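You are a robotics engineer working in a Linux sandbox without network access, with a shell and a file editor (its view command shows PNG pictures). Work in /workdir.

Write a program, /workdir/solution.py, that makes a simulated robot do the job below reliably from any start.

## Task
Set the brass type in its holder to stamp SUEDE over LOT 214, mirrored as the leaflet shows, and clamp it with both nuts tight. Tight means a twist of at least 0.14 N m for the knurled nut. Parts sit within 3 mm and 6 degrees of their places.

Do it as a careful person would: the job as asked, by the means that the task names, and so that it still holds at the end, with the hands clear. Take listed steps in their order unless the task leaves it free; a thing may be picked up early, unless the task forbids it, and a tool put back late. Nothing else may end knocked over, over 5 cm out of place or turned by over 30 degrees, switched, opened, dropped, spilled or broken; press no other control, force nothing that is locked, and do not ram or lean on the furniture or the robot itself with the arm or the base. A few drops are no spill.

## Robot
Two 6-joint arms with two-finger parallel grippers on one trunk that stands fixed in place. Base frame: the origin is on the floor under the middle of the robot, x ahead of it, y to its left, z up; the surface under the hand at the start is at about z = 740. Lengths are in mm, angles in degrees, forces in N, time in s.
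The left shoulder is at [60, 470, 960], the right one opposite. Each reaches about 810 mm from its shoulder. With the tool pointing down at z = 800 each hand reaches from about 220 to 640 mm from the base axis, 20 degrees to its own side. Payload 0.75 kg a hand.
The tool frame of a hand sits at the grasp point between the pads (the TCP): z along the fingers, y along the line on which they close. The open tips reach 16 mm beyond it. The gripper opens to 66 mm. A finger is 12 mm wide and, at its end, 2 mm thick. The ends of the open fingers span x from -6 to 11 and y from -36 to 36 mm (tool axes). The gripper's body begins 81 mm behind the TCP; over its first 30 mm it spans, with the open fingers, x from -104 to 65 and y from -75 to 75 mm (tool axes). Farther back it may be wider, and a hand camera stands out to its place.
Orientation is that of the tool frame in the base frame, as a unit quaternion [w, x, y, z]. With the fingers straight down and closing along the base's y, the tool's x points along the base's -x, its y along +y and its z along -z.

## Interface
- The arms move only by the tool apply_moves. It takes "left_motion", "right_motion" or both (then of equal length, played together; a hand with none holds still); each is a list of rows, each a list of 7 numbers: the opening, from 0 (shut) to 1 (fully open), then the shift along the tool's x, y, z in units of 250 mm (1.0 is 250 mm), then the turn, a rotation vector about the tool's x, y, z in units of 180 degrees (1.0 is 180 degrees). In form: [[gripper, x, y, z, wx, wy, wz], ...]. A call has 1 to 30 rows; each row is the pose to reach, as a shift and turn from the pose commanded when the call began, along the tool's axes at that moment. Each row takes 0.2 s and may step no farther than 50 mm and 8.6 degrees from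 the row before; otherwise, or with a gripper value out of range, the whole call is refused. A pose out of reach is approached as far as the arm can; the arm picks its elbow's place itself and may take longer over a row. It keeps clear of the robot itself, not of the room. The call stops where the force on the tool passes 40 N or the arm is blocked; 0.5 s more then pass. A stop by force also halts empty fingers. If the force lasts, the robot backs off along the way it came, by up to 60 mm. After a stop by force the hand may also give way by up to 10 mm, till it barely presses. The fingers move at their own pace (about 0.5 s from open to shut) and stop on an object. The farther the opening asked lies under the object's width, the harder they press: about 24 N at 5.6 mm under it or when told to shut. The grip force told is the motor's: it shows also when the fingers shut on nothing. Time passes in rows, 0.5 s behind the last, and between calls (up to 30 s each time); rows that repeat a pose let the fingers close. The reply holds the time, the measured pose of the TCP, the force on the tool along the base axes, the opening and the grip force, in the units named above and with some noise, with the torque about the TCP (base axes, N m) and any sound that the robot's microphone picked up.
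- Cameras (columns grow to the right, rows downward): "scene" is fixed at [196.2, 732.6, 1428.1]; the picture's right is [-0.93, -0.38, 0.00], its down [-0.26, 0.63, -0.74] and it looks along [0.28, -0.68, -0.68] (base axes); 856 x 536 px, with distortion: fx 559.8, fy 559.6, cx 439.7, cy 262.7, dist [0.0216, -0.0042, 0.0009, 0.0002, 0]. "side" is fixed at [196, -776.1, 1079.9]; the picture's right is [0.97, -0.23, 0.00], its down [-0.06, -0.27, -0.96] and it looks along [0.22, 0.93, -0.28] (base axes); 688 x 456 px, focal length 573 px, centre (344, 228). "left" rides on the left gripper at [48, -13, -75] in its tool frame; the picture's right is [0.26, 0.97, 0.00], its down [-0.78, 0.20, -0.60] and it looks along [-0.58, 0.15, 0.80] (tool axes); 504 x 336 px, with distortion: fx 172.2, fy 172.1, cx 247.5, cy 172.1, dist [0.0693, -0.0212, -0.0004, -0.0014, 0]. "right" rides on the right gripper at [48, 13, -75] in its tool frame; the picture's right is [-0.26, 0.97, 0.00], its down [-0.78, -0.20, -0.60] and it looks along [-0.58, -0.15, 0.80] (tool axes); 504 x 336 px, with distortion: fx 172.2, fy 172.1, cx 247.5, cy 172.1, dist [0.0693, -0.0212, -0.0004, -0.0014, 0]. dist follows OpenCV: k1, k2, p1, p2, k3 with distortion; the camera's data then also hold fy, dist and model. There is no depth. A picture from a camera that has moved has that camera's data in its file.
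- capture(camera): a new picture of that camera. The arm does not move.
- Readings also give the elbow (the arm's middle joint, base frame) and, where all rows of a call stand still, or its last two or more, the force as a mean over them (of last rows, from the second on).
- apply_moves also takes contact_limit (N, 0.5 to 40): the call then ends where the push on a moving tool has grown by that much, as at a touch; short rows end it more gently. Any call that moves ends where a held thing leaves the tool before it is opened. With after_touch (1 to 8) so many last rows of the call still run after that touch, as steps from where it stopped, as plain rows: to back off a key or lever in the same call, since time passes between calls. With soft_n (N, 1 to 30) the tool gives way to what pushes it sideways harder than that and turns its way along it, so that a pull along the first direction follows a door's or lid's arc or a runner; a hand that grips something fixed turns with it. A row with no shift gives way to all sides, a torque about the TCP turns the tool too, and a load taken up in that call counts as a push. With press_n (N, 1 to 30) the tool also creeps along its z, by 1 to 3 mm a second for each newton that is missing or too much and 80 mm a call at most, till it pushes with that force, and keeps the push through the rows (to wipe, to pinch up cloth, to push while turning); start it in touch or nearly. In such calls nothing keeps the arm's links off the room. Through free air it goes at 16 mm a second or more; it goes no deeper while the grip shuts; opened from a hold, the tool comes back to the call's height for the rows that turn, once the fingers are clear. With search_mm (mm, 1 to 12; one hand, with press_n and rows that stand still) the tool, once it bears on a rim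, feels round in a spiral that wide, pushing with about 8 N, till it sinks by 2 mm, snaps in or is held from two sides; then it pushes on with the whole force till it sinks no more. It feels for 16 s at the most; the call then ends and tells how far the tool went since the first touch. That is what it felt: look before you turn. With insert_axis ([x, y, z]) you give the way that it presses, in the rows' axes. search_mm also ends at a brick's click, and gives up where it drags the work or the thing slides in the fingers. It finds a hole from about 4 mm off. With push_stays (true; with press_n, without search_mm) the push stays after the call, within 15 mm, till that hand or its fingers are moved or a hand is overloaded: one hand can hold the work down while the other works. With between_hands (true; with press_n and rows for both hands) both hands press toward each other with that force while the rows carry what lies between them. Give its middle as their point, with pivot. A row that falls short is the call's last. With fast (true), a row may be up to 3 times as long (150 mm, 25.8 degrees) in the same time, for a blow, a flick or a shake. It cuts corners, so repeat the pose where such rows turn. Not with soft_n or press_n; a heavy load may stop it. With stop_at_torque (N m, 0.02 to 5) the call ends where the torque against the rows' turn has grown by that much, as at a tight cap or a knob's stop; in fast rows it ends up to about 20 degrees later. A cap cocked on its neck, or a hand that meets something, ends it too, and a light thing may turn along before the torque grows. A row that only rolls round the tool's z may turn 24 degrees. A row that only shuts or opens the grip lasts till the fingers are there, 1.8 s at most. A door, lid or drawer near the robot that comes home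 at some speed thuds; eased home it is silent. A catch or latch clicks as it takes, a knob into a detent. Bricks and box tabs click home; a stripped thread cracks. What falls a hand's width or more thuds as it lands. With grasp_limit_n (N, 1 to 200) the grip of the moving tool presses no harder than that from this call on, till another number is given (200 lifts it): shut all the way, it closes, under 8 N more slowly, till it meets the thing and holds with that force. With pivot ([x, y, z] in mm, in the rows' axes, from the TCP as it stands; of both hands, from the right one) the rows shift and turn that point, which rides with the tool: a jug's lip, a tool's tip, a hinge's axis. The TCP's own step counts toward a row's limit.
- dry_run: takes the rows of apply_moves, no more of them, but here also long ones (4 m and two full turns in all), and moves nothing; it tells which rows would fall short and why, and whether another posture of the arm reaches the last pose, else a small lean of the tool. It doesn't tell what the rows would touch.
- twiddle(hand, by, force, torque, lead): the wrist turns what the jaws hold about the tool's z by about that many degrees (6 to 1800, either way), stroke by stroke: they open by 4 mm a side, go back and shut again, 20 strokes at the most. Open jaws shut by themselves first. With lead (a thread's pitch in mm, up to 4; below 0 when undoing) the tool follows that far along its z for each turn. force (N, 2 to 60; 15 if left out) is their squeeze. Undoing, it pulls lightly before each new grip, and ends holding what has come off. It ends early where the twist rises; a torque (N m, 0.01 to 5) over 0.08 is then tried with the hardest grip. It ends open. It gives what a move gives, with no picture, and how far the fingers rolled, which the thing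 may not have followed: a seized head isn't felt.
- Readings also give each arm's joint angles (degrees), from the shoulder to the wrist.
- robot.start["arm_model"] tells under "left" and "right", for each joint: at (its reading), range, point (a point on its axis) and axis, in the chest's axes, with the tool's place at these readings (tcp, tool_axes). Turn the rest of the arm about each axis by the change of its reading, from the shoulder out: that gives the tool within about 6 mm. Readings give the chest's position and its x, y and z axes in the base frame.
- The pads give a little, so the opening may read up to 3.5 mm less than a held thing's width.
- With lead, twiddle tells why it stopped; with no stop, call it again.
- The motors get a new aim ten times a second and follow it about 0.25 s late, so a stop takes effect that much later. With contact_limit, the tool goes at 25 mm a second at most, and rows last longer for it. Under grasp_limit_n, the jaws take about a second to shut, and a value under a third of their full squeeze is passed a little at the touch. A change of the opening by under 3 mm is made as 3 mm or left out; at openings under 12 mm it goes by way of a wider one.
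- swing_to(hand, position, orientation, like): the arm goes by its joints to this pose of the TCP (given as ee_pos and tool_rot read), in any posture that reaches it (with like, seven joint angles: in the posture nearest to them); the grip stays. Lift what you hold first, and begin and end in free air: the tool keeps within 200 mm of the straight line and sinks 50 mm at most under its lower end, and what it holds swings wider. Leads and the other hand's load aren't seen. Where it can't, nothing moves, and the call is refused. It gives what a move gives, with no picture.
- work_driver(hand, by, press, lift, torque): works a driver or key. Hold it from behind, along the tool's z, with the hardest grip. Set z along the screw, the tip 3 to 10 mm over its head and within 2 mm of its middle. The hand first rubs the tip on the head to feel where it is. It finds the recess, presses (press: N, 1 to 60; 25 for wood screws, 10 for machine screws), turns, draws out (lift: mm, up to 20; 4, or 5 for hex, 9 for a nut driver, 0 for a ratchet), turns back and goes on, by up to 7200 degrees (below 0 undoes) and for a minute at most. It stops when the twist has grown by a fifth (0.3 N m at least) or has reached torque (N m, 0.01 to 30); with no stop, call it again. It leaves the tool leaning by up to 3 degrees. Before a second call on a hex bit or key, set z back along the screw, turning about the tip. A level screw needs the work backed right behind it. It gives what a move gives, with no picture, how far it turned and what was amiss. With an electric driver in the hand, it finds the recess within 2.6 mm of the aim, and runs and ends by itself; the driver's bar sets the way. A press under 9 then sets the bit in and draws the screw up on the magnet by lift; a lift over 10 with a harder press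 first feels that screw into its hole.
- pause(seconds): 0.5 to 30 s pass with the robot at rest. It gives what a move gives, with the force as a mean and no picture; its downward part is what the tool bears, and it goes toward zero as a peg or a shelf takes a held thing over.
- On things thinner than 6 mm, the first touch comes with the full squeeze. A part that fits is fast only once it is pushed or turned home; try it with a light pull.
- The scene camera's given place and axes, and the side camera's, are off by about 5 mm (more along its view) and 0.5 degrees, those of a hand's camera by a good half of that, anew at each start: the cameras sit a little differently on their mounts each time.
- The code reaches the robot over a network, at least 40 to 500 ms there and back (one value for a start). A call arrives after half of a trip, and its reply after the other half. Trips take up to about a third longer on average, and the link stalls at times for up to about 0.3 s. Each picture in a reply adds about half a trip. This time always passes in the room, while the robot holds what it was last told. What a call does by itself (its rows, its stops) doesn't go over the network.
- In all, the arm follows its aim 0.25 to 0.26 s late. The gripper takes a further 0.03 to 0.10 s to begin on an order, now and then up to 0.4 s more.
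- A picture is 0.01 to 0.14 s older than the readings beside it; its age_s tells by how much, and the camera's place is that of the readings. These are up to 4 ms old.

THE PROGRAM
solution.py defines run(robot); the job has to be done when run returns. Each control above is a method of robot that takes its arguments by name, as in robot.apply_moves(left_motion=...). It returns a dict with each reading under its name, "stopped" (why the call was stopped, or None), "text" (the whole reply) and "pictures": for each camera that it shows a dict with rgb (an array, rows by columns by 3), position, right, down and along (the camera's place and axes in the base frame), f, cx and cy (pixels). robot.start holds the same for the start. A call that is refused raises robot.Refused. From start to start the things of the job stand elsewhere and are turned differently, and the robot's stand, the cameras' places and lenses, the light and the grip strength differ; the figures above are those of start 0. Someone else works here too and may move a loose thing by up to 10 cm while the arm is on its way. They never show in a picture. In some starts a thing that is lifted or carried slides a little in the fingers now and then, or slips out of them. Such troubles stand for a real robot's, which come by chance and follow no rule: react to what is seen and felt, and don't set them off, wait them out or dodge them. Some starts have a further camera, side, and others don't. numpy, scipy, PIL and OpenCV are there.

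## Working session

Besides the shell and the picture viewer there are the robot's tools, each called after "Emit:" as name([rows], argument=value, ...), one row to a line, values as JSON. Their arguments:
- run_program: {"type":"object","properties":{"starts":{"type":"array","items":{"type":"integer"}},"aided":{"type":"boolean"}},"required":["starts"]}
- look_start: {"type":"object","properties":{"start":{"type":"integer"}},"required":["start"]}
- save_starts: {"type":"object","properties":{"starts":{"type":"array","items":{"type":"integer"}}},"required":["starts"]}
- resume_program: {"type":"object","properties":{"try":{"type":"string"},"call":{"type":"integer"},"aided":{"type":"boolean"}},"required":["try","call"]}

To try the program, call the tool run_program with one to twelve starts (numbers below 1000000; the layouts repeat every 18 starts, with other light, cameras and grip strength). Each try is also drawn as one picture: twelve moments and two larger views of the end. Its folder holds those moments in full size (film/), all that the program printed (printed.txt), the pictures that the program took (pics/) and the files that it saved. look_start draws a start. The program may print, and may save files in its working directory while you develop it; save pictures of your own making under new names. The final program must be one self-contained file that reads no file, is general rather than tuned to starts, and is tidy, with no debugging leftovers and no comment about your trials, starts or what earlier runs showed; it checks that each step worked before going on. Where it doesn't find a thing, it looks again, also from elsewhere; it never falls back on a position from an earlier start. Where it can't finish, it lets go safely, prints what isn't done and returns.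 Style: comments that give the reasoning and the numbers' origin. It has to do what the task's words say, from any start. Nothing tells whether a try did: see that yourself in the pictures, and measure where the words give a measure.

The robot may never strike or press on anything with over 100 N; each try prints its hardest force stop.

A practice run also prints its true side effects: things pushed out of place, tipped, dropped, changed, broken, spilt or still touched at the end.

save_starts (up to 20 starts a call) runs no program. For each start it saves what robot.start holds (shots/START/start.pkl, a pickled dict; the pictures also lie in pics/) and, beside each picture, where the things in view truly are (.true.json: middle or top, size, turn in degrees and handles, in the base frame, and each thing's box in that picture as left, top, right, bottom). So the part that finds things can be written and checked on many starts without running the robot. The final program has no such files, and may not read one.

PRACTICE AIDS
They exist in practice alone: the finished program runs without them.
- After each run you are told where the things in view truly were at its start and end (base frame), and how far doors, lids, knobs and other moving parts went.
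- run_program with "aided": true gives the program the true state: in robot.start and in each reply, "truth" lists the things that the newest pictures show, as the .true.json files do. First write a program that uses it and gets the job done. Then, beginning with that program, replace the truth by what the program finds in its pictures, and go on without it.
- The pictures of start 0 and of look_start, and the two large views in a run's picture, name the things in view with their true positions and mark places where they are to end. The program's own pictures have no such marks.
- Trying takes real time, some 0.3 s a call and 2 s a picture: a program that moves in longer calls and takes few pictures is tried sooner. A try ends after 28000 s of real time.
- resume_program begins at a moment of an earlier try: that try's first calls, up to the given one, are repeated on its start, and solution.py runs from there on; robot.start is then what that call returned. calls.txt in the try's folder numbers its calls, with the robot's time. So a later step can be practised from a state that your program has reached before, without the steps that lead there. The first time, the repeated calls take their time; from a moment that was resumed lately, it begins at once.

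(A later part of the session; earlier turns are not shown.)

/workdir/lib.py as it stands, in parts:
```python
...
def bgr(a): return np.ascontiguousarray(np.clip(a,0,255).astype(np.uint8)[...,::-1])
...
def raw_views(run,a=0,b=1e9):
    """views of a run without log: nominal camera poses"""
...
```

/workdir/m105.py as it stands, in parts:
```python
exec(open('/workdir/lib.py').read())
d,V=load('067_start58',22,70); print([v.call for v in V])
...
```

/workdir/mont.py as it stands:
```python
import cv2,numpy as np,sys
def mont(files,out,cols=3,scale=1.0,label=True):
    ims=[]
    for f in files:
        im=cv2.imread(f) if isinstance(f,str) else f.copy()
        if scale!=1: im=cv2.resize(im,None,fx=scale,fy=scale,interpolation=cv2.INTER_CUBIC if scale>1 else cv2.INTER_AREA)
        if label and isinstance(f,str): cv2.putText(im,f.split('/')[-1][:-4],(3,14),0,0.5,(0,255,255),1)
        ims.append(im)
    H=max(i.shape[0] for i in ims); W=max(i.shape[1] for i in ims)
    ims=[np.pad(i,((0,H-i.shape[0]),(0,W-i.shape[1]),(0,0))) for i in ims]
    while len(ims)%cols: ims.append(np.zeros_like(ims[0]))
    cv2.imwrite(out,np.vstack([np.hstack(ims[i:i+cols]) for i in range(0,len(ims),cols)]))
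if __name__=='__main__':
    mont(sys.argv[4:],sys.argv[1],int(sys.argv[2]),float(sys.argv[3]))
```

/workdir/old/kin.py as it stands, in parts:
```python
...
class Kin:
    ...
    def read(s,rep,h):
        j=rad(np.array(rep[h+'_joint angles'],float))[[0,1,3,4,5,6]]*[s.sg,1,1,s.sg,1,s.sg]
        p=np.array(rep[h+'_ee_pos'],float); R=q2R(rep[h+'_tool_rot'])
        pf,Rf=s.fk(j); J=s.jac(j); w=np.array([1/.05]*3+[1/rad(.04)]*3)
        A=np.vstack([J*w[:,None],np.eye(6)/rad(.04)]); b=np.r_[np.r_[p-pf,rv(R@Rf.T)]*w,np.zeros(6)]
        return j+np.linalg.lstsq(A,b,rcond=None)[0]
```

Emit:
run_program(starts=[150,151,152,153,154,155])

```text
start 150: the program ran to its end; ended at 1718 s after 876 calls; force stops 2, the hardest at 40 N; side effects: none; picture: runs/074_start150/film.png
truly, at the start (base frame, mm): type holder middle [456.0, 72.0, 759.0], turned -93.0 degrees; brass type middle [387.0, -168.0, 750.0], turned 172.0 degrees; brass type middle [576.0, 215.0, 753.0], turned -82.0 degrees; brass type middle [337.0, 18.0, 753.0], turned 2.0 degrees; brass type middle [355.0, 282.0, 753.0], turned -43.0 degrees; brass type middle [351.0, 124.0, 753.0], turned 61.0 degrees; brass type middle [538.0, 70.0, 753.0], turned -154.0 degrees; brass type middle [348.0, 221.0, 753.0], turned 113.0 degrees; brass type middle [618.0, -189.0, 753.0], turned 23.0 degrees; spacer block middle [629.0, 410.0, 750.0], turned -42.0 degrees; brass type middle [624.0, 268.0, 753.0], turned 122.0 degrees; brass type middle [568.0, -176.0, 753.0], turned -49.0 degrees; brass type middle [346.0, -253.0, 753.0], turned -66.0 degrees; clamp bar middle [604.0, 57.0, 758.0], turned -94.0 degrees; knurled nut middle [452.0, 211.0, 750.0], turned -166.0 degrees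; knurled nut middle [598.0, -121.0, 744.0], turned 124.0 degrees
truly, at the end (base frame, mm): type holder middle [451.0, 70.0, 759.0], turned -96.0 degrees; brass type middle [469.0, 26.0, 769.0], turned -96.0 degrees; brass type middle [471.0, 46.0, 769.0], turned -96.0 degrees; brass type middle [473.0, 67.0, 769.0], turned -96.0 degrees; brass type middle [475.0, 87.0, 769.0], turned -96.0 degrees; brass type middle [478.0, 108.0, 769.0], turned -96.0 degrees; brass type middle [430.0, 28.0, 769.0], turned -96.0 degrees; brass type middle [431.0, 44.0, 769.0], turned -96.0 degrees; brass type middle [434.0, 61.0, 769.0], turned -96.0 degrees; spacer block middle [435.0, 73.0, 766.0], turned -96.0 degrees; brass type middle [436.0, 86.0, 769.0], turned -96.0 degrees; brass type middle [438.0, 99.0, 769.0], turned 84.0 degrees; brass type middle [439.0, 114.0, 769.0], turned -96.0 degrees; clamp bar middle [454.0, 70.0, 767.0], turned -96.0 degrees; knurled nut middle [462.0, 151.0, 774.0], turned 106.0 degrees; knurled nut middle [445.0, -12.0, 774.0], turned 128.0 degrees

start 151: the program ran to its end; ended at 1383 s after 748 calls; force stops 0; side effects: none; picture: runs/074_start151/film.png
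truly, at the start (base frame, mm): type holder middle [399.0, 200.0, 759.0], turned -1.0 degrees; brass type middle [460.0, -117.0, 763.0], turned 144.0 degrees; brass type middle [578.0, 447.0, 753.0], turned 154.0 degrees; brass type middle [439.0, 108.0, 753.0], turned 5.0 degrees; brass type middle [329.0, 399.0, 753.0], turned 31.0 degrees; brass type middle [515.0, 412.0, 753.0], turned 93.0 degrees; brass type middle [557.0, -18.0, 753.0], turned -129.0 degrees; brass type middle [563.0, 331.0, 753.0], turned -107.0 degrees; brass type middle [492.0, 113.0, 753.0], turned 168.0 degrees; spacer block middle [474.0, 408.0, 760.0], turned -143.0 degrees; brass type middle [524.0, 281.0, 753.0], turned 43.0 degrees; brass type middle [467.0, 63.0, 753.0], turned -77.0 degrees; brass type middle [330.0, -167.0, 753.0], turned -152.0 degrees; clamp bar middle [552.0, 152.0, 758.0], turned -90.0 degrees; knurled nut middle [631.0, 488.0, 744.0], turned 89.0 degrees; knurled nut middle [509.0, -152.0, 744.0], turned 176.0 degrees
truly, at the end (base frame, mm): type holder middle [400.0, 200.0, 759.0], turned -1.0 degrees; brass type middle [442.0, 221.0, 769.0], turned -1.0 degrees; brass type middle [421.0, 222.0, 769.0], turned -1.0 degrees; brass type middle [401.0, 222.0, 769.0], turned -1.0 degrees; brass type middle [380.0, 223.0, 769.0], turned -1.0 degrees; brass type middle [359.0, 223.0, 769.0], turned -1.0 degrees; brass type middle [444.0, 182.0, 769.0], turned -1.0 degrees; brass type middle [427.0, 182.0, 769.0], turned -1.0 degrees; brass type middle [410.0, 183.0, 769.0], turned -1.0 degrees; spacer block middle [398.0, 183.0, 766.0], turned 179.0 degrees; brass type middle [385.0, 183.0, 769.0], turned -1.0 degrees; brass type middle [372.0, 183.0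, 769.0], turned -1.0 degrees; brass type middle [357.0, 184.0, 769.0], turned -1.0 degrees; clamp bar middle [400.0, 203.0, 767.0], turned -1.0 degrees; knurled nut middle [482.0, 201.0, 774.0], turned 60.0 degrees; knurled nut middle [318.0, 204.0, 774.0], turned 116.0 degrees

start 152: the program ran to its end; ended at 1944 s after 871 calls; force stops 0; side effects: none; picture: runs/074_start152/film.png
truly, at the start (base frame, mm): type holder middle [390.0, 48.0, 759.0], turned 1.0 degrees; brass type middle [616.0, -196.0, 753.0], turned 2.0 degrees; brass type middle [317.0, 451.0, 753.0], turned 171.0 degrees; brass type middle [295.0, 164.0, 753.0], turned 12.0 degrees; brass type middle [546.0, 303.0, 753.0], turned 44.0 degrees; brass type middle [306.0, 319.0, 753.0], turned -174.0 degrees; brass type middle [379.0, -230.0, 763.0], turned 109.0 degrees; brass type middle [444.0, 430.0, 753.0], turned -161.0 degrees; brass type middle [385.0, -75.0, 763.0], turned -135.0 degrees; spacer block middle [357.0, 227.0, 744.0], turned 143.0 degrees; brass type middle [306.0, 209.0, 753.0], turned 140.0 degrees; brass type middle [471.0, -43.0, 753.0], turned 126.0 degrees; brass type middle [466.0, -122.0, 753.0], turned 93.0 degrees; clamp bar middle [541.0, 89.0, 758.0], turned -95.0 degrees; knurled nut middle [351.0, 124.0, 744.0], turned 165.0 degrees; knurled nut middle [560.0, -224.0, 744.0], turned 68.0 degrees
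truly, at the end (base frame, mm): type holder middle [391.0, 47.0, 759.0], turned 1.0 degrees; brass type middle [432.0, 70.0, 769.0], turned 1.0 degrees; brass type middle [412.0, 70.0, 769.0], turned 1.0 degrees; brass type middle [391.0, 70.0, 769.0], turned 1.0 degrees; brass type middle [370.0, 69.0, 769.0], turned 1.0 degrees; brass type middle [350.0, 70.0, 769.0], turned 1.0 degrees; brass type middle [435.0, 32.0, 769.0], turned 1.0 degrees; brass type middle [419.0, 31.0, 769.0], turned 1.0 degrees; brass type middle [402.0, 31.0, 769.0], turned 1.0 degrees; spacer block middle [389.0, 31.0, 766.0], turned 1.0 degrees; brass type middle [377.0, 31.0, 769.0], turned 1.0 degrees; brass type middle [363.0, 31.0, 769.0], turned 1.0 degrees; brass type middle [349.0, 30.0, 769.0], turned 1.0 degrees; clamp bar middle [391.0, 51.0, 767.0], turned -179.0 degrees; knurled nut middle [309.0, 49.0, 774.0], turned 143.0 degrees; knurled nut middle [473.0, 51.0, 774.0], turned 29.0 degrees

start 153: the program ran to its end; ended at 1597 s after 706 calls; force stops 0; side effects: none; picture: runs/074_start153/film.png
truly, at the start (base frame, mm): type holder middle [369.0, 76.0, 759.0], turned -99.0 degrees; brass type middle [336.0, -232.0, 753.0], turned -13.0 degrees; brass type middle [496.0, 358.0, 753.0], turned 56.0 degrees; brass type middle [489.0, 81.0, 753.0], turned 109.0 degrees; brass type middle [286.0, 295.0, 753.0], turned -76.0 degrees; brass type middle [333.0, 234.0, 753.0], turned -116.0 degrees; brass type middle [403.0, -135.0, 763.0], turned 126.0 degrees; brass type middle [554.0, 205.0, 753.0], turned -174.0 degrees; brass type middle [551.0, -149.0, 753.0], turned -150.0 degrees; spacer block middle [556.0, 325.0, 750.0],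 turned 149.0 degrees; brass type middle [284.0, 405.0, 753.0], turned -85.0 degrees; brass type middle [291.0, -218.0, 753.0], turned 176.0 degrees; brass type middle [612.0, -180.0, 753.0], turned 111.0 degrees; clamp bar middle [555.0, 62.0, 758.0], turned -97.0 degrees; knurled nut middle [332.0, 297.0, 744.0], turned -20.0 degrees; knurled nut middle [318.0, -103.0, 744.0], turned 46.0 degrees
truly, at the end (base frame, mm): type holder middle [370.0, 75.0, 759.0], turned -99.0 degrees; brass type middle [386.0, 31.0, 769.0], turned -99.0 degrees; brass type middle [389.0, 51.0, 769.0], turned -99.0 degrees; brass type middle [399.0, 112.0, 769.0], turned -99.0 degrees; brass type middle [396.0, 92.0, 769.0], turned -99.0 degrees; brass type middle [392.0, 71.0, 769.0], turned -99.0 degrees; brass type middle [347.0, 34.0, 769.0], turned -99.0 degrees; brass type middle [350.0, 50.0, 769.0], turned 81.0 degrees; brass type middle [352.0, 67.0, 769.0], turned -99.0 degrees; spacer block middle [354.0, 80.0, 766.0], turned 81.0 degrees; brass type middle [356.0, 92.0, 769.0], turned -99.0 degrees; brass type middle [358.0, 105.0, 769.0], turned 81.0 degrees; brass type middle [360.0, 120.0, 769.0], turned -98.0 degrees; clamp bar middle [373.0, 74.0, 767.0], turned -99.0 degrees; knurled nut middle [361.0, -6.0, 774.0], turned 79.0 degrees; knurled nut middle [386.0, 156.0, 774.0], turned 81.0 degrees

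start 154: the program ran to its end; ended at 1489 s after 749 calls; force stops 0; side effects: none; picture: runs/074_start154/film.png
truly, at the start (base frame, mm): type holder middle [437.0, 184.0, 759.0], turned -174.0 degrees; brass type middle [618.0, -171.0, 753.0], turned 45.0 degrees; brass type middle [350.0, 424.0, 753.0], turned 108.0 degrees; brass type middle [502.0, 55.0, 753.0], turned 83.0 degrees; brass type middle [577.0, 331.0, 753.0], turned -161.0 degrees; brass type middle [408.0, 37.0, 753.0], turned 0.0 degrees; brass type middle [572.0, -89.0, 753.0], turned 65.0 degrees; brass type middle [566.0, 256.0, 753.0], turned -82.0 degrees; brass type middle [481.0, -188.0, 763.0], turned 148.0 degrees; spacer block middle [394.0, 84.0, 750.0], turned -41.0 degrees; brass type middle [379.0, 332.0, 753.0], turned -5.0 degrees; brass type middle [617.0, -41.0, 753.0], turned -77.0 degrees; brass type middle [459.0, -2.0, 748.0], turned 101.0 degrees; clamp bar middle [593.0, 123.0, 758.0], turned -100.0 degrees; knurled nut middle [624.0, 403.0, 744.0], turned 143.0 degrees; knurled nut middle [359.0, -5.0, 744.0], turned -1.0 degrees
truly, at the end (base frame, mm): type holder middle [437.0, 184.0, 759.0], turned -174.0 degrees; brass type middle [398.0, 158.0, 769.0], turned -175.0 degrees; brass type middle [419.0, 160.0, 769.0], turned -175.0 degrees; brass type middle [481.0, 166.0, 769.0], turned -174.0 degrees; brass type middle [460.0, 164.0, 769.0], turned -175.0 degrees; brass type middle [439.0, 162.0, 769.0], turned -175.0 degrees; brass type middle [392.0, 197.0, 769.0], turned -174.0 degrees; brass type middle [408.0, 198.0, 769.0], turned 6.0 degrees; brass type middle [425.0, 200.0, 769.0], turned -174.0 degrees; spacer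 block middle [438.0, 201.0, 766.0], turned 6.0 degrees; brass type middle [450.0, 202.0, 769.0], turned -174.0 degrees; brass type middle [464.0, 204.0, 769.0], turned 6.0 degrees; brass type middle [478.0, 205.0, 769.0], turned -175.0 degrees; clamp bar middle [438.0, 181.0, 767.0], turned -174.0 degrees; knurled nut middle [356.0, 173.0, 774.0], turned -61.0 degrees; knurled nut middle [519.0, 189.0, 774.0], turned 165.0 degrees

start 155: the program ran to its end; ended at 1366 s after 697 calls; force stops 0; side effects: none; picture: runs/074_start155/film.png
truly, at the start (base frame, mm): type holder middle [419.0, 87.0, 759.0], turned -174.0 degrees; brass type middle [413.0, 182.0, 753.0], turned 6.0 degrees; brass type middle [577.0, 282.0, 753.0], turned -160.0 degrees; brass type middle [504.0, -168.0, 753.0], turned -91.0 degrees; brass type middle [550.0, 452.0, 751.0], turned -45.0 degrees; brass type middle [446.0, 343.0, 763.0], turned 113.0 degrees; brass type middle [543.0, -42.0, 753.0], turned 107.0 degrees; brass type middle [602.0, 400.0, 753.0], turned 11.0 degrees; brass type middle [401.0, -46.0, 763.0], turned -79.0 degrees; spacer block middle [382.0, 232.0, 750.0], turned 172.0 degrees; brass type middle [633.0, 345.0, 753.0], turned 38.0 degrees; brass type middle [332.0, -52.0, 753.0], turned 7.0 degrees; brass type middle [497.0, 217.0, 753.0], turned -119.0 degrees; clamp bar middle [576.0, 137.0, 758.0], turned -83.0 degrees; knurled nut middle [369.0, 462.0, 744.0], turned -52.0 degrees; knurled nut middle [586.0, -107.0, 744.0], turned 148.0 degrees
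truly, at the end (base frame, mm): type holder middle [419.0, 87.0, 759.0], turned -174.0 degrees; brass type middle [380.0, 60.0, 769.0], turned -173.0 degrees; brass type middle [400.0, 62.0, 769.0], turned -173.0 degrees; brass type middle [421.0, 64.0, 769.0], turned -173.0 degrees; brass type middle [441.0, 67.0, 769.0], turned -173.0 degrees; brass type middle [462.0, 69.0, 769.0], turned -174.0 degrees; brass type middle [373.0, 99.0, 769.0], turned -174.0 degrees; brass type middle [390.0, 100.0, 769.0], turned 6.0 degrees; brass type middle [406.0, 102.0, 769.0], turned -174.0 degrees; spacer block middle [419.0, 104.0, 766.0], turned -174.0 degrees; brass type middle [431.0, 105.0, 769.0], turned -174.0 degrees; brass type middle [445.0, 107.0, 769.0], turned 6.0 degrees; brass type middle [459.0, 108.0, 769.0], turned -174.0 degrees; clamp bar middle [419.0, 83.0, 767.0], turned 7.0 degrees; knurled nut middle [501.0, 93.0, 774.0], turned 2.0 degrees; knurled nut middle [338.0, 75.0, 774.0], turned -70.0 degrees
```

```bash
cd /workdir; for s in 150 151 152 153 154 155; do echo $s $(wc -c < runs/074_start$s/printed.txt) swings $(grep -c swing_to runs/074_start$s/calls.txt); done; ls runs/074_start150/ runs/074_start150/film | head -40
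```

```text
150 0 swings 4
151 0 swings 3
152 0 swings 5
153 0 swings 3
154 0 swings 3
155 0 swings 4
runs/074_start150/:
calls.txt
film
film.png
pics
printed.txt
solution.py

runs/074_start150/film:
00_0s.png
01_52s.png
02_102s.png
03_183s.png
04_296s.png
05_407s.png
06_618s.png
07_812s.png
08_1010s.png
09_1244s.png
10_1463s.png
11_1718s.png
```

View /workdir/runs/074_start150/film.png

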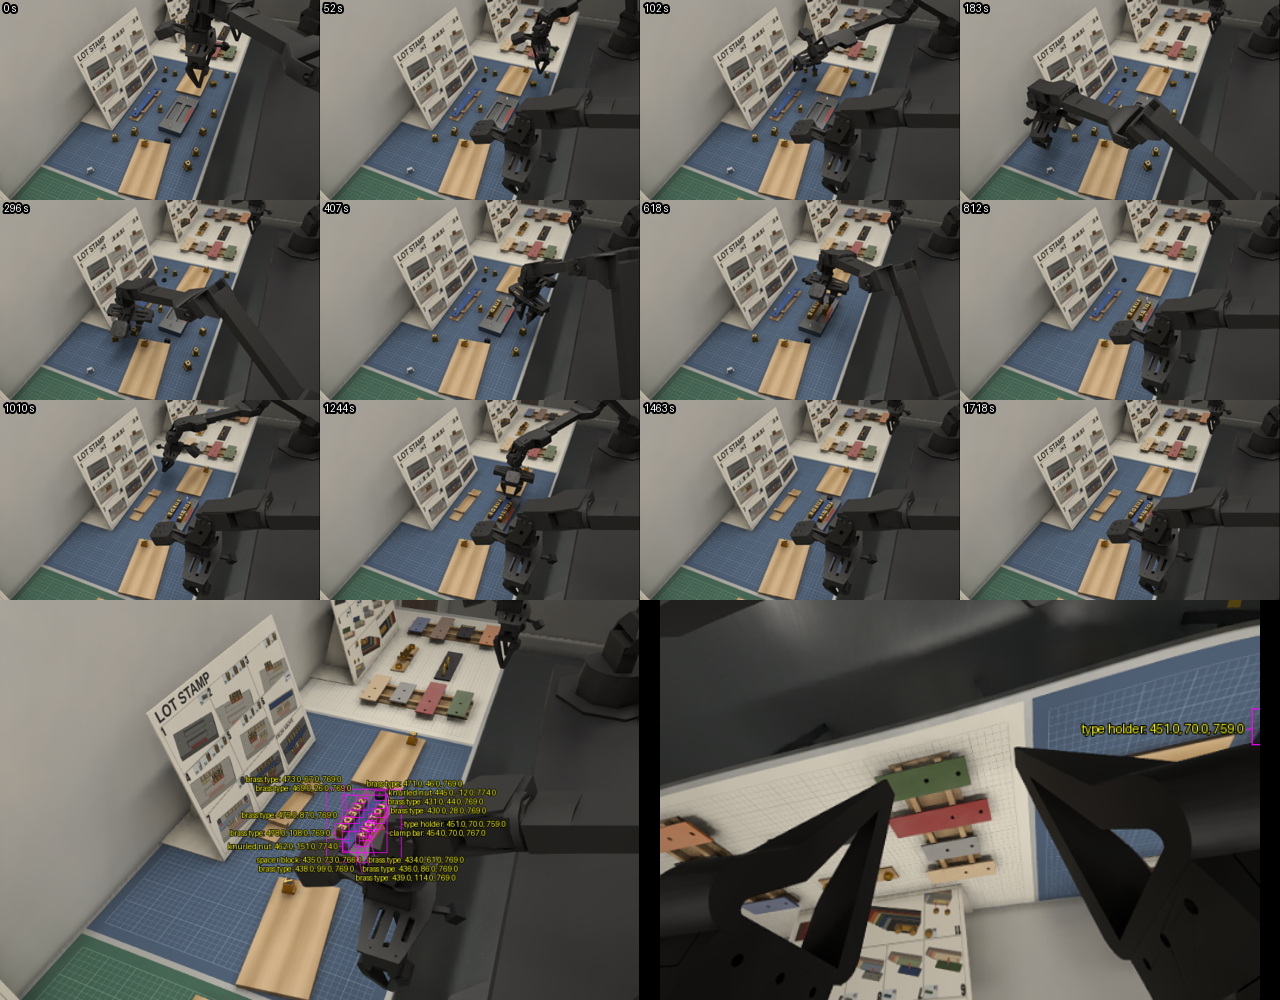

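```bash
cd /workdir && cat > endpics.py <<'E'
exec(open('/workdir/lib.py').read())
ims=[]
for run in sys.argv[1:]:
    V=raw_views(run); V=V[len(V)//3:]
    def q(v):
        g=v.classes['gold']>128; g[215:]=0
        return g.sum()*(v.classes['blue'][:200]>128).sum()**0.3*(-v.T[2,2])**6
    late=V[-len(V)//3:]; v=max(late,key=q); ys,xs=np.nonzero(v.classes['gold'][:215]>128)
    cx,cy=int(np.median(xs)),int(np.median(ys)); x0,y0=np.clip(cx-120,0,504-240),np.clip(cy-80,0,336-160)
    im=cv2.resize(bgr(v.rgb[y0:y0+160,x0:x0+240]),None,fx=1.7,fy=1.7,interpolation=cv2.INTER_CUBIC); cv2.putText(im,f'{run} {v.n}',(3,14),0,.5,(0,255,255)); ims.append(im)
mont(ims,'tmp.png',3)
E
python3 endpics.py 074_start15{0,1,2,3,4,5}
```

```text
(no output)
```

View /workdir/tmp.png

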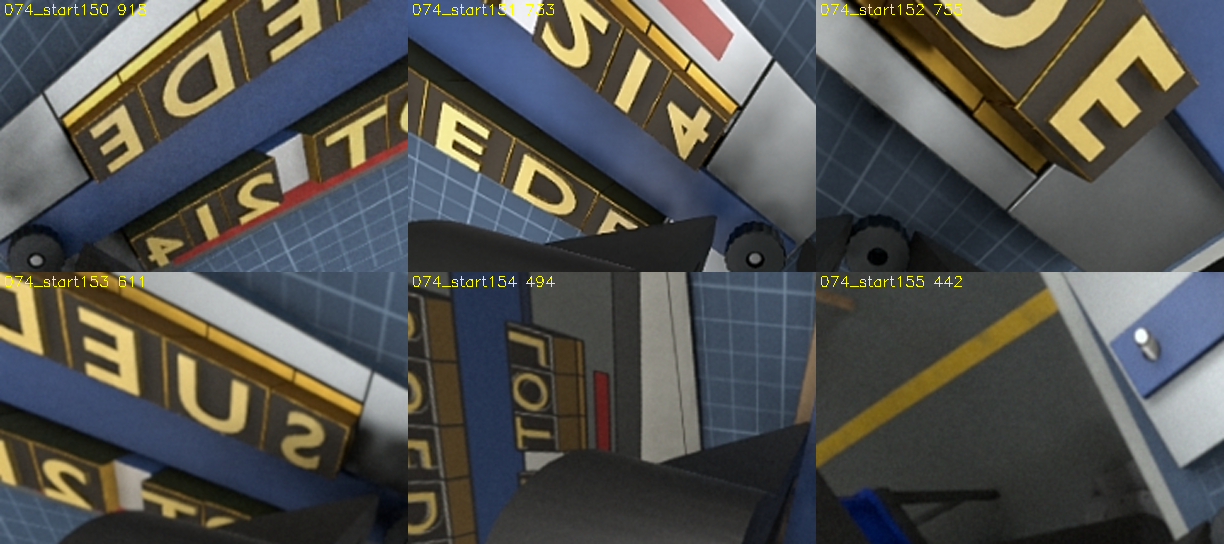

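Emit:
run_program(starts=[156,157,158,159,160,161])

```text
start 156: the program ran to its end; ended at 1945 s after 916 calls; force stops 0; side effects: none; picture: runs/075_start156/film.png
truly, at the start (base frame, mm): type holder middle [478.0, 115.0, 759.0], turned -91.0 degrees; brass type middle [570.0, -53.0, 753.0], turned 106.0 degrees; brass type middle [401.0, 173.0, 753.0], turned -55.0 degrees; brass type middle [617.0, -50.0, 753.0], turned 33.0 degrees; brass type middle [625.0, 367.0, 753.0], turned 16.0 degrees; brass type middle [636.0, 417.0, 753.0], turned 53.0 degrees; brass type middle [338.0, -191.0, 753.0], turned -35.0 degrees; brass type middle [595.0, 287.0, 753.0], turned 126.0 degrees; brass type middle [357.0, -46.0, 753.0], turned 103.0 degrees; spacer block middle [396.0, 35.0, 750.0], turned -100.0 degrees; brass type middle [388.0, 231.0, 753.0], turned 24.0 degrees; brass type middle [547.0, -71.0, 746.0], turned -64.0 degrees; brass type middle [372.0, 114.0, 753.0], turned -107.0 degrees; clamp bar middle [569.0, 121.0, 758.0], turned -84.0 degrees; knurled nut middle [450.0, 359.0, 754.0], turned -66.0 degrees; knurled nut middle [574.0, -109.0, 744.0], turned 144.0 degrees
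truly, at the end (base frame, mm): type holder middle [478.0, 114.0, 759.0], turned -91.0 degrees; brass type middle [500.0, 72.0, 769.0], turned -91.0 degrees; brass type middle [501.0, 93.0, 769.0], turned -91.0 degrees; brass type middle [501.0, 155.0, 769.0], turned -91.0 degrees; brass type middle [501.0, 134.0, 769.0], turned -91.0 degrees; brass type middle [501.0, 113.0, 769.0], turned -91.0 degrees; brass type middle [461.0, 70.0, 769.0], turned -91.0 degrees; brass type middle [461.0, 87.0, 769.0], turned 89.0 degrees; brass type middle [462.0, 104.0, 769.0], turned -91.0 degrees; spacer block middle [462.0, 116.0, 766.0], turned -91.0 degrees; brass type middle [462.0, 129.0, 769.0], turned -91.0 degrees; brass type middle [462.0, 142.0, 769.0], turned 89.0 degrees; brass type middle [462.0, 157.0, 769.0], turned -91.0 degrees; clamp bar middle [481.0, 114.0, 767.0], turned -90.0 degrees; knurled nut middle [482.0, 196.0, 774.0], turned 145.0 degrees; knurled nut middle [480.0, 32.0, 774.0], turned 170.0 degrees

start 157: the program ran to its end; ended at 1639 s after 836 calls; force stops 0; side effects: none; picture: runs/075_start157/film.png
truly, at the start (base frame, mm): type holder middle [422.0, 130.0, 759.0], turned -77.0 degrees; brass type middle [371.0, -57.0, 763.0], turned -47.0 degrees; brass type middle [523.0, 454.0, 753.0], turned 19.0 degrees; brass type middle [578.0, -172.0, 753.0], turned -32.0 degrees; brass type middle [505.0, 326.0, 753.0], turned -111.0 degrees; brass type middle [552.0, 405.0, 753.0], turned -11.0 degrees; brass type middle [541.0, -108.0, 753.0], turned -167.0 degrees; brass type middle [554.0, 315.0, 753.0], turned -153.0 degrees; brass type middle [522.0, 11.0, 753.0], turned 4.0 degrees; spacer block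 middle [336.0, 312.0, 750.0], turned 8.0 degrees; brass type middle [308.0, 154.0, 753.0], turned -144.0 degrees; brass type middle [322.0, -112.0, 753.0], turned -122.0 degrees; brass type middle [536.0, -42.0, 753.0], turned -155.0 degrees; clamp bar middle [545.0, 147.0, 758.0], turned -84.0 degrees; knurled nut middle [432.0, 488.0, 744.0], turned 148.0 degrees; knurled nut middle [489.0, -235.0, 744.0], turned -76.0 degrees
truly, at the end (base frame, mm): type holder middle [422.0, 129.0, 759.0], turned -77.0 degrees; brass type middle [454.0, 94.0, 769.0], turned -77.0 degrees; brass type middle [449.0, 114.0, 769.0], turned -77.0 degrees; brass type middle [444.0, 134.0, 769.0], turned -77.0 degrees; brass type middle [440.0, 154.0, 769.0], turned -77.0 degrees; brass type middle [435.0, 174.0, 769.0], turned -77.0 degrees; brass type middle [416.0, 82.0, 769.0], turned -77.0 degrees; brass type middle [412.0, 98.0, 769.0], turned -77.0 degrees; brass type middle [409.0, 115.0, 769.0], turned -77.0 degrees; spacer block middle [405.0, 127.0, 766.0], turned 103.0 degrees; brass type middle [403.0, 139.0, 769.0], turned -77.0 degrees; brass type middle [400.0, 152.0, 769.0], turned -77.0 degrees; brass type middle [396.0, 166.0, 769.0], turned -77.0 degrees; clamp bar middle [425.0, 130.0, 767.0], turned -77.0 degrees; knurled nut middle [406.0, 210.0, 774.0], turned 66.0 degrees; knurled nut middle [444.0, 50.0, 774.0], turned 43.0 degrees

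start 158: the program ran to its end; ended at 1468 s after 774 calls; force stops 0; side effects: none; picture: runs/075_start158/film.png
truly, at the start (base frame, mm): type holder middle [409.0, -38.0, 759.0], turned -91.0 degrees; brass type middle [292.0, -188.0, 753.0], turned -152.0 degrees; brass type middle [297.0, 238.0, 753.0], turned -111.0 degrees; brass type middle [489.0, 30.0, 753.0], turned -175.0 degrees; brass type middle [523.0, 167.0, 753.0], turned -25.0 degrees; brass type middle [489.0, 100.0, 753.0], turned 53.0 degrees; brass type middle [293.0, -254.0, 753.0], turned 36.0 degrees; brass type middle [308.0, 294.0, 753.0], turned -110.0 degrees; brass type middle [513.0, -249.0, 753.0], turned -175.0 degrees; spacer block middle [282.0, 53.0, 750.0], turned -127.0 degrees; brass type middle [429.0, 199.0, 763.0], turned 97.0 degrees; brass type middle [632.0, -244.0, 753.0], turned -154.0 degrees; brass type middle [306.0, -55.0, 753.0], turned -47.0 degrees; clamp bar middle [535.0, -30.0, 758.0], turned -90.0 degrees; knurled nut middle [510.0, 227.0, 744.0], turned 137.0 degrees; knurled nut middle [296.0, -360.0, 744.0], turned 129.0 degrees
truly, at the end (base frame, mm): type holder middle [409.0, -38.0, 759.0], turned -91.0 degrees; brass type middle [431.0, -80.0, 769.0], turned -91.0 degrees; brass type middle [432.0, -60.0, 769.0], turned -91.0 degrees; brass type middle [433.0, 3.0, 769.0], turned -91.0 degrees; brass type middle [432.0, -18.0, 769.0], turned -91.0 degrees; brass type middle [432.0, -39.0, 769.0], turned -91.0 degrees; brass type middle [392.0, -82.0, 769.0], turned -91.0 degrees; brass type middle [392.0, -65.0, 769.0], turned -91.0 degrees; brass type middle [392.0, -48.0, 769.0], turned -91.0 degrees;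 spacer block middle [393.0, -36.0, 766.0], turned 89.0 degrees; brass type middle [393.0, -24.0, 769.0], turned -91.0 degrees; brass type middle [393.0, -10.0, 769.0], turned -91.0 degrees; brass type middle [393.0, 4.0, 769.0], turned -91.0 degrees; clamp bar middle [412.0, -39.0, 767.0], turned -90.0 degrees; knurled nut middle [411.0, -120.0, 774.0], turned 37.0 degrees; knurled nut middle [413.0, 44.0, 774.0], turned 124.0 degrees

start 159: the program ran to its end; ended at 1968 s after 902 calls; force stops 0; side effects: none; picture: runs/075_start159/film.png
truly, at the start (base frame, mm): type holder middle [457.0, 170.0, 759.0], turned -90.0 degrees; brass type middle [383.0, 106.0, 753.0], turned 147.0 degrees; brass type middle [368.0, 199.0, 753.0], turned 24.0 degrees; brass type middle [526.0, 128.0, 753.0], turned 152.0 degrees; brass type middle [398.0, 530.0, 763.0], turned -79.0 degrees; brass type middle [550.0, 539.0, 753.0], turned 152.0 degrees; brass type middle [376.0, -152.0, 753.0], turned -45.0 degrees; brass type middle [360.0, 311.0, 753.0], turned -177.0 degrees; brass type middle [389.0, 10.0, 753.0], turned 92.0 degrees; spacer block middle [524.0, 67.0, 750.0], turned -162.0 degrees; brass type middle [604.0, 314.0, 753.0], turned -119.0 degrees; brass type middle [514.0, -143.0, 763.0], turned -61.0 degrees; brass type middle [567.0, -74.0, 753.0], turned 152.0 degrees; clamp bar middle [588.0, 121.0, 758.0], turned -83.0 degrees; knurled nut middle [473.0, 304.0, 744.0], turned 143.0 degrees; knurled nut middle [514.0, -81.0, 754.0], turned 15.0 degrees
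truly, at the end (base frame, mm): type holder middle [458.0, 169.0, 759.0], turned -90.0 degrees; brass type middle [480.0, 127.0, 769.0], turned -90.0 degrees; brass type middle [480.0, 148.0, 769.0], turned -90.0 degrees; brass type middle [480.0, 210.0, 769.0], turned -90.0 degrees; brass type middle [480.0, 189.0, 769.0], turned -90.0 degrees; brass type middle [480.0, 168.0, 769.0], turned -90.0 degrees; brass type middle [441.0, 125.0, 769.0], turned -90.0 degrees; brass type middle [441.0, 142.0, 769.0], turned 90.0 degrees; brass type middle [441.0, 159.0, 769.0], turned -90.0 degrees; spacer block middle [441.0, 171.0, 766.0], turned 90.0 degrees; brass type middle [441.0, 183.0, 769.0], turned -90.0 degrees; brass type middle [441.0, 197.0, 769.0], turned -90.0 degrees; brass type middle [441.0, 212.0, 769.0], turned -90.0 degrees; clamp bar middle [461.0, 169.0, 767.0], turned -90.0 degrees; knurled nut middle [461.0, 251.0, 774.0], turned -151.0 degrees; knurled nut middle [460.0, 87.0, 774.0], turned -90.0 degrees

start 160: the program ran to its end; ended at 1557 s after 617 calls; force stops 0; side effects: none; picture: runs/075_start160/film.png
truly, at the start (base frame, mm): type holder middle [445.0, -16.0, 759.0], turned -88.0 degrees; brass type middle [378.0, -261.0, 763.0], turned -97.0 degrees; brass type middle [514.0, 140.0, 753.0], turned -126.0 degrees; brass type middle [586.0, -286.0, 753.0], turned -131.0 degrees; brass type middle [443.0, 216.0, 763.0], turned -143.0 degrees; brass type middle [278.0, 81.0, 753.0], turned -165.0 degrees; brass type middle [442.0, -157.0, 763.0], turned -52.0 degrees; brass type middle [341.0, 74.0, 753.0], turned 114.0 degrees; brass type middle [539.0, -297.0, 753.0], turned -39.0 degrees;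 spacer block middle [524.0, 182.0, 750.0], turned 96.0 degrees; brass type middle [472.0, 268.0, 763.0], turned -171.0 degrees; brass type middle [365.0, -91.0, 753.0], turned 38.0 degrees; brass type middle [498.0, -253.0, 748.0], turned 73.0 degrees; clamp bar middle [536.0, -51.0, 758.0], turned -94.0 degrees; knurled nut middle [308.0, 171.0, 744.0], turned -116.0 degrees; knurled nut middle [521.0, -207.0, 744.0], turned -130.0 degrees
truly, at the end (base frame, mm): 
Not done: setting the type, laying on the bar, tightening the first nut, tightening the second nut (the type cannot be taken where it lies).

start 161: the program ran to its end; ended at 2496 s after 1278 calls; force stops 0; side effects: none; picture: runs/075_start161/film.png
truly, at the start (base frame, mm): type holder middle [501.0, 83.0, 759.0], turned 92.0 degrees; brass type middle [421.0, -212.0, 753.0], turned -98.0 degrees; brass type middle [623.0, 258.0, 756.0], turned -142.0 degrees; brass type middle [444.0, -150.0, 753.0], turned -114.0 degrees; brass type middle [422.0, 343.0, 753.0], turned 55.0 degrees; brass type middle [530.0, 373.0, 763.0], turned 89.0 degrees; brass type middle [581.0, -44.0, 753.0], turned 170.0 degrees; brass type middle [388.0, 58.0, 753.0], turned 156.0 degrees; brass type middle [416.0, -73.0, 753.0], turned -92.0 degrees; spacer block middle [567.0, 433.0, 760.0], turned -104.0 degrees; brass type middle [579.0, 94.0, 753.0], turned -14.0 degrees; brass type middle [485.0, -56.0, 753.0], turned 88.0 degrees; brass type middle [594.0, -283.0, 763.0], turned 156.0 degrees; clamp bar middle [657.0, 73.0, 758.0], turned -93.0 degrees; knurled nut middle [712.0, 344.0, 744.0], turned -157.0 degrees; knurled nut middle [402.0, -154.0, 744.0], turned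 98.0 degrees
truly, at the end (base frame, mm): type holder middle [501.0, 83.0, 759.0], turned 92.0 degrees; brass type middle [477.0, 124.0, 769.0], turned 92.0 degrees; brass type middle [478.0, 103.0, 769.0], turned 92.0 degrees; brass type middle [480.0, 41.0, 769.0], turned 92.0 degrees; brass type middle [479.0, 62.0, 769.0], turned 92.0 degrees; brass type middle [479.0, 83.0, 769.0], turned 92.0 degrees; brass type middle [516.0, 127.0, 769.0], turned 92.0 degrees; brass type middle [517.0, 111.0, 769.0], turned 92.0 degrees; brass type middle [517.0, 94.0, 769.0], turned 92.0 degrees; spacer block middle [518.0, 82.0, 766.0], turned -88.0 degrees; brass type middle [518.0, 69.0, 769.0], turned 92.0 degrees; brass type middle [519.0, 56.0, 769.0], turned 92.0 degrees; brass type middle [519.0, 41.0, 769.0], turned 92.0 degrees; clamp bar middle [498.0, 83.0, 767.0], turned -88.0 degrees; knurled nut middle [495.0, 165.0, 774.0], turned -75.0 degrees; knurled nut middle [501.0, 1.0, 774.0], turned 179.0 degrees
```

```bash
cd /workdir; grep -n swing_to runs/075_start160/calls.txt | tr '\n' ';'; cat pc.py
```

```text
1:1 0.9 s swing_to;2:2 1.8 s swing_to;113:113 277.5 s swing_to;293:293 665.6 s swing_to;300:300 679.9 s swing_to;344:344 770.6 s swing_to;380:380 871.2 s swing_to;434:434 1022.7 s swing_to;459:459 1098.5 s swing_to;504:504 1234.0 s swing_to;539:539 1333.5 s swing_to;565:565 1411.5 s swing_to;616:616 1552.0 s swing_to;# usage: pc.py RUN a b [cols scale]: montage of the pictures of calls a..b of a run without log
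import sys,glob
from mont import mont
import cv2
def files_of(run):
    caps=[int(l.split()[0]) for l in open(f'/workdir/runs/{run}/calls.txt') if 'capture' in l]
    files=sorted(glob.glob(f'/workdir/runs/{run}/pics/*.png'),key=lambda s:int(s.split('/')[-1].split('_')[0]))
    return dict(zip(caps[::-1],files[::-1]))
if __name__=='__main__':
    run,a,b=sys.argv[1],int(sys.argv[2]),int(sys.argv[3]); F=files_of(run); ims=[]
    for c in sorted(F):
        if a<=c<=b:
            im=cv2.imread(F[c]); im=(255*(im/255)**0.7).astype('uint8'); cv2.putText(im,f'{c} {F[c].split("/")[-1]}',(3,14),0,0.5,(0,255,255),1); ims.append(im)
    mont(ims,'/workdir/tmp.png',int(sys.argv[4]) if len(sys.argv)>4 else 3,float(sys.argv[5]) if len(sys.argv)>5 else 1)
```

View /workdir/runs/075_start160/film.png

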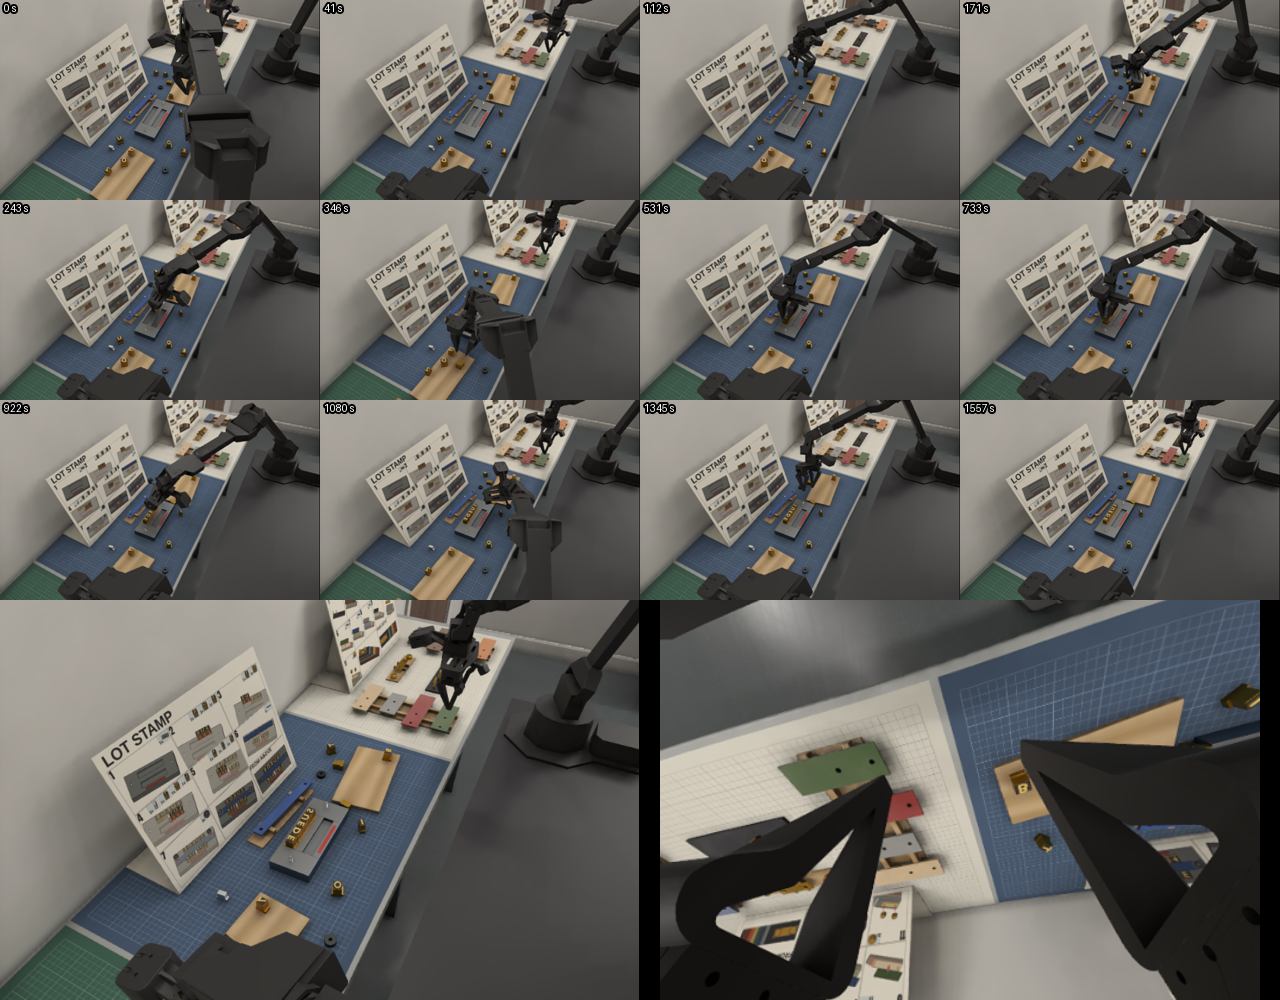

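```bash
cd /workdir && python3 pc.py 075_start160 328 378 4 0.75
```

```text
(no output)
```

View /workdir/tmp.png

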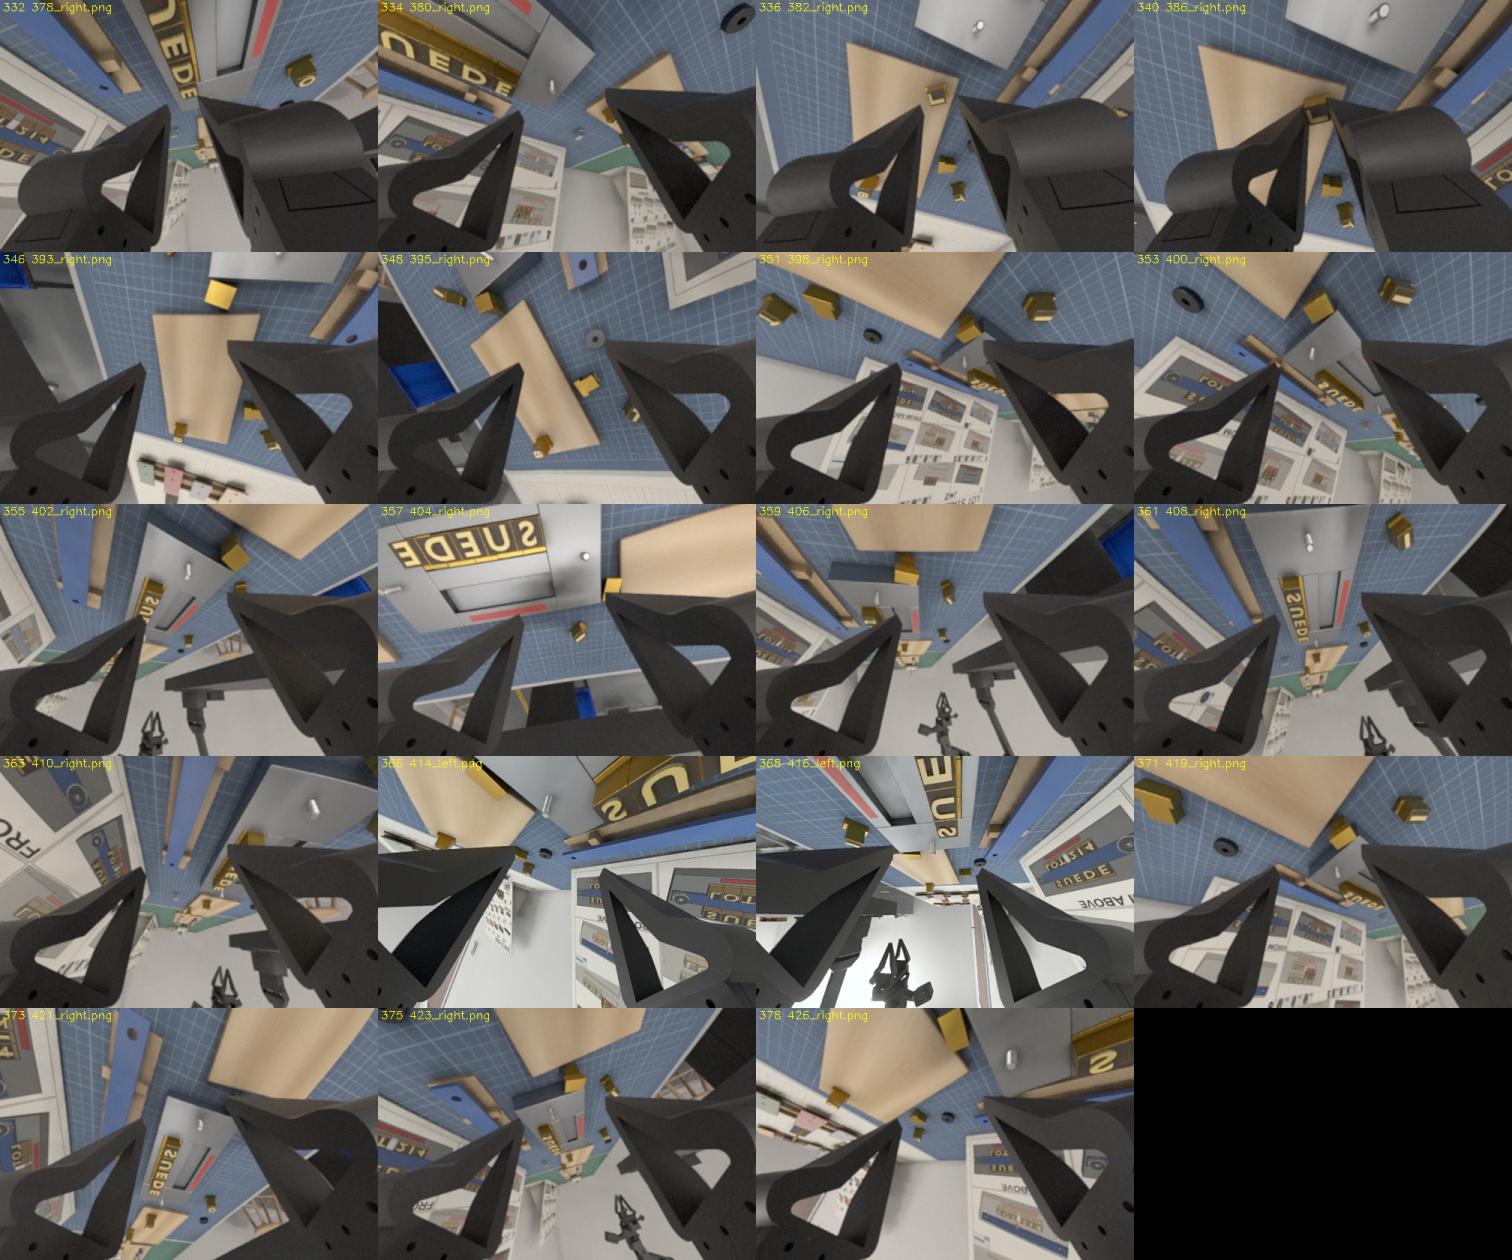

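Emit:
save_starts(starts=[160])

```text
shots/160: start.pkl, pics/000_scene.true.json, pics/000_right.true.json, pics/000_left.true.json, pics/000_side.true.json
```

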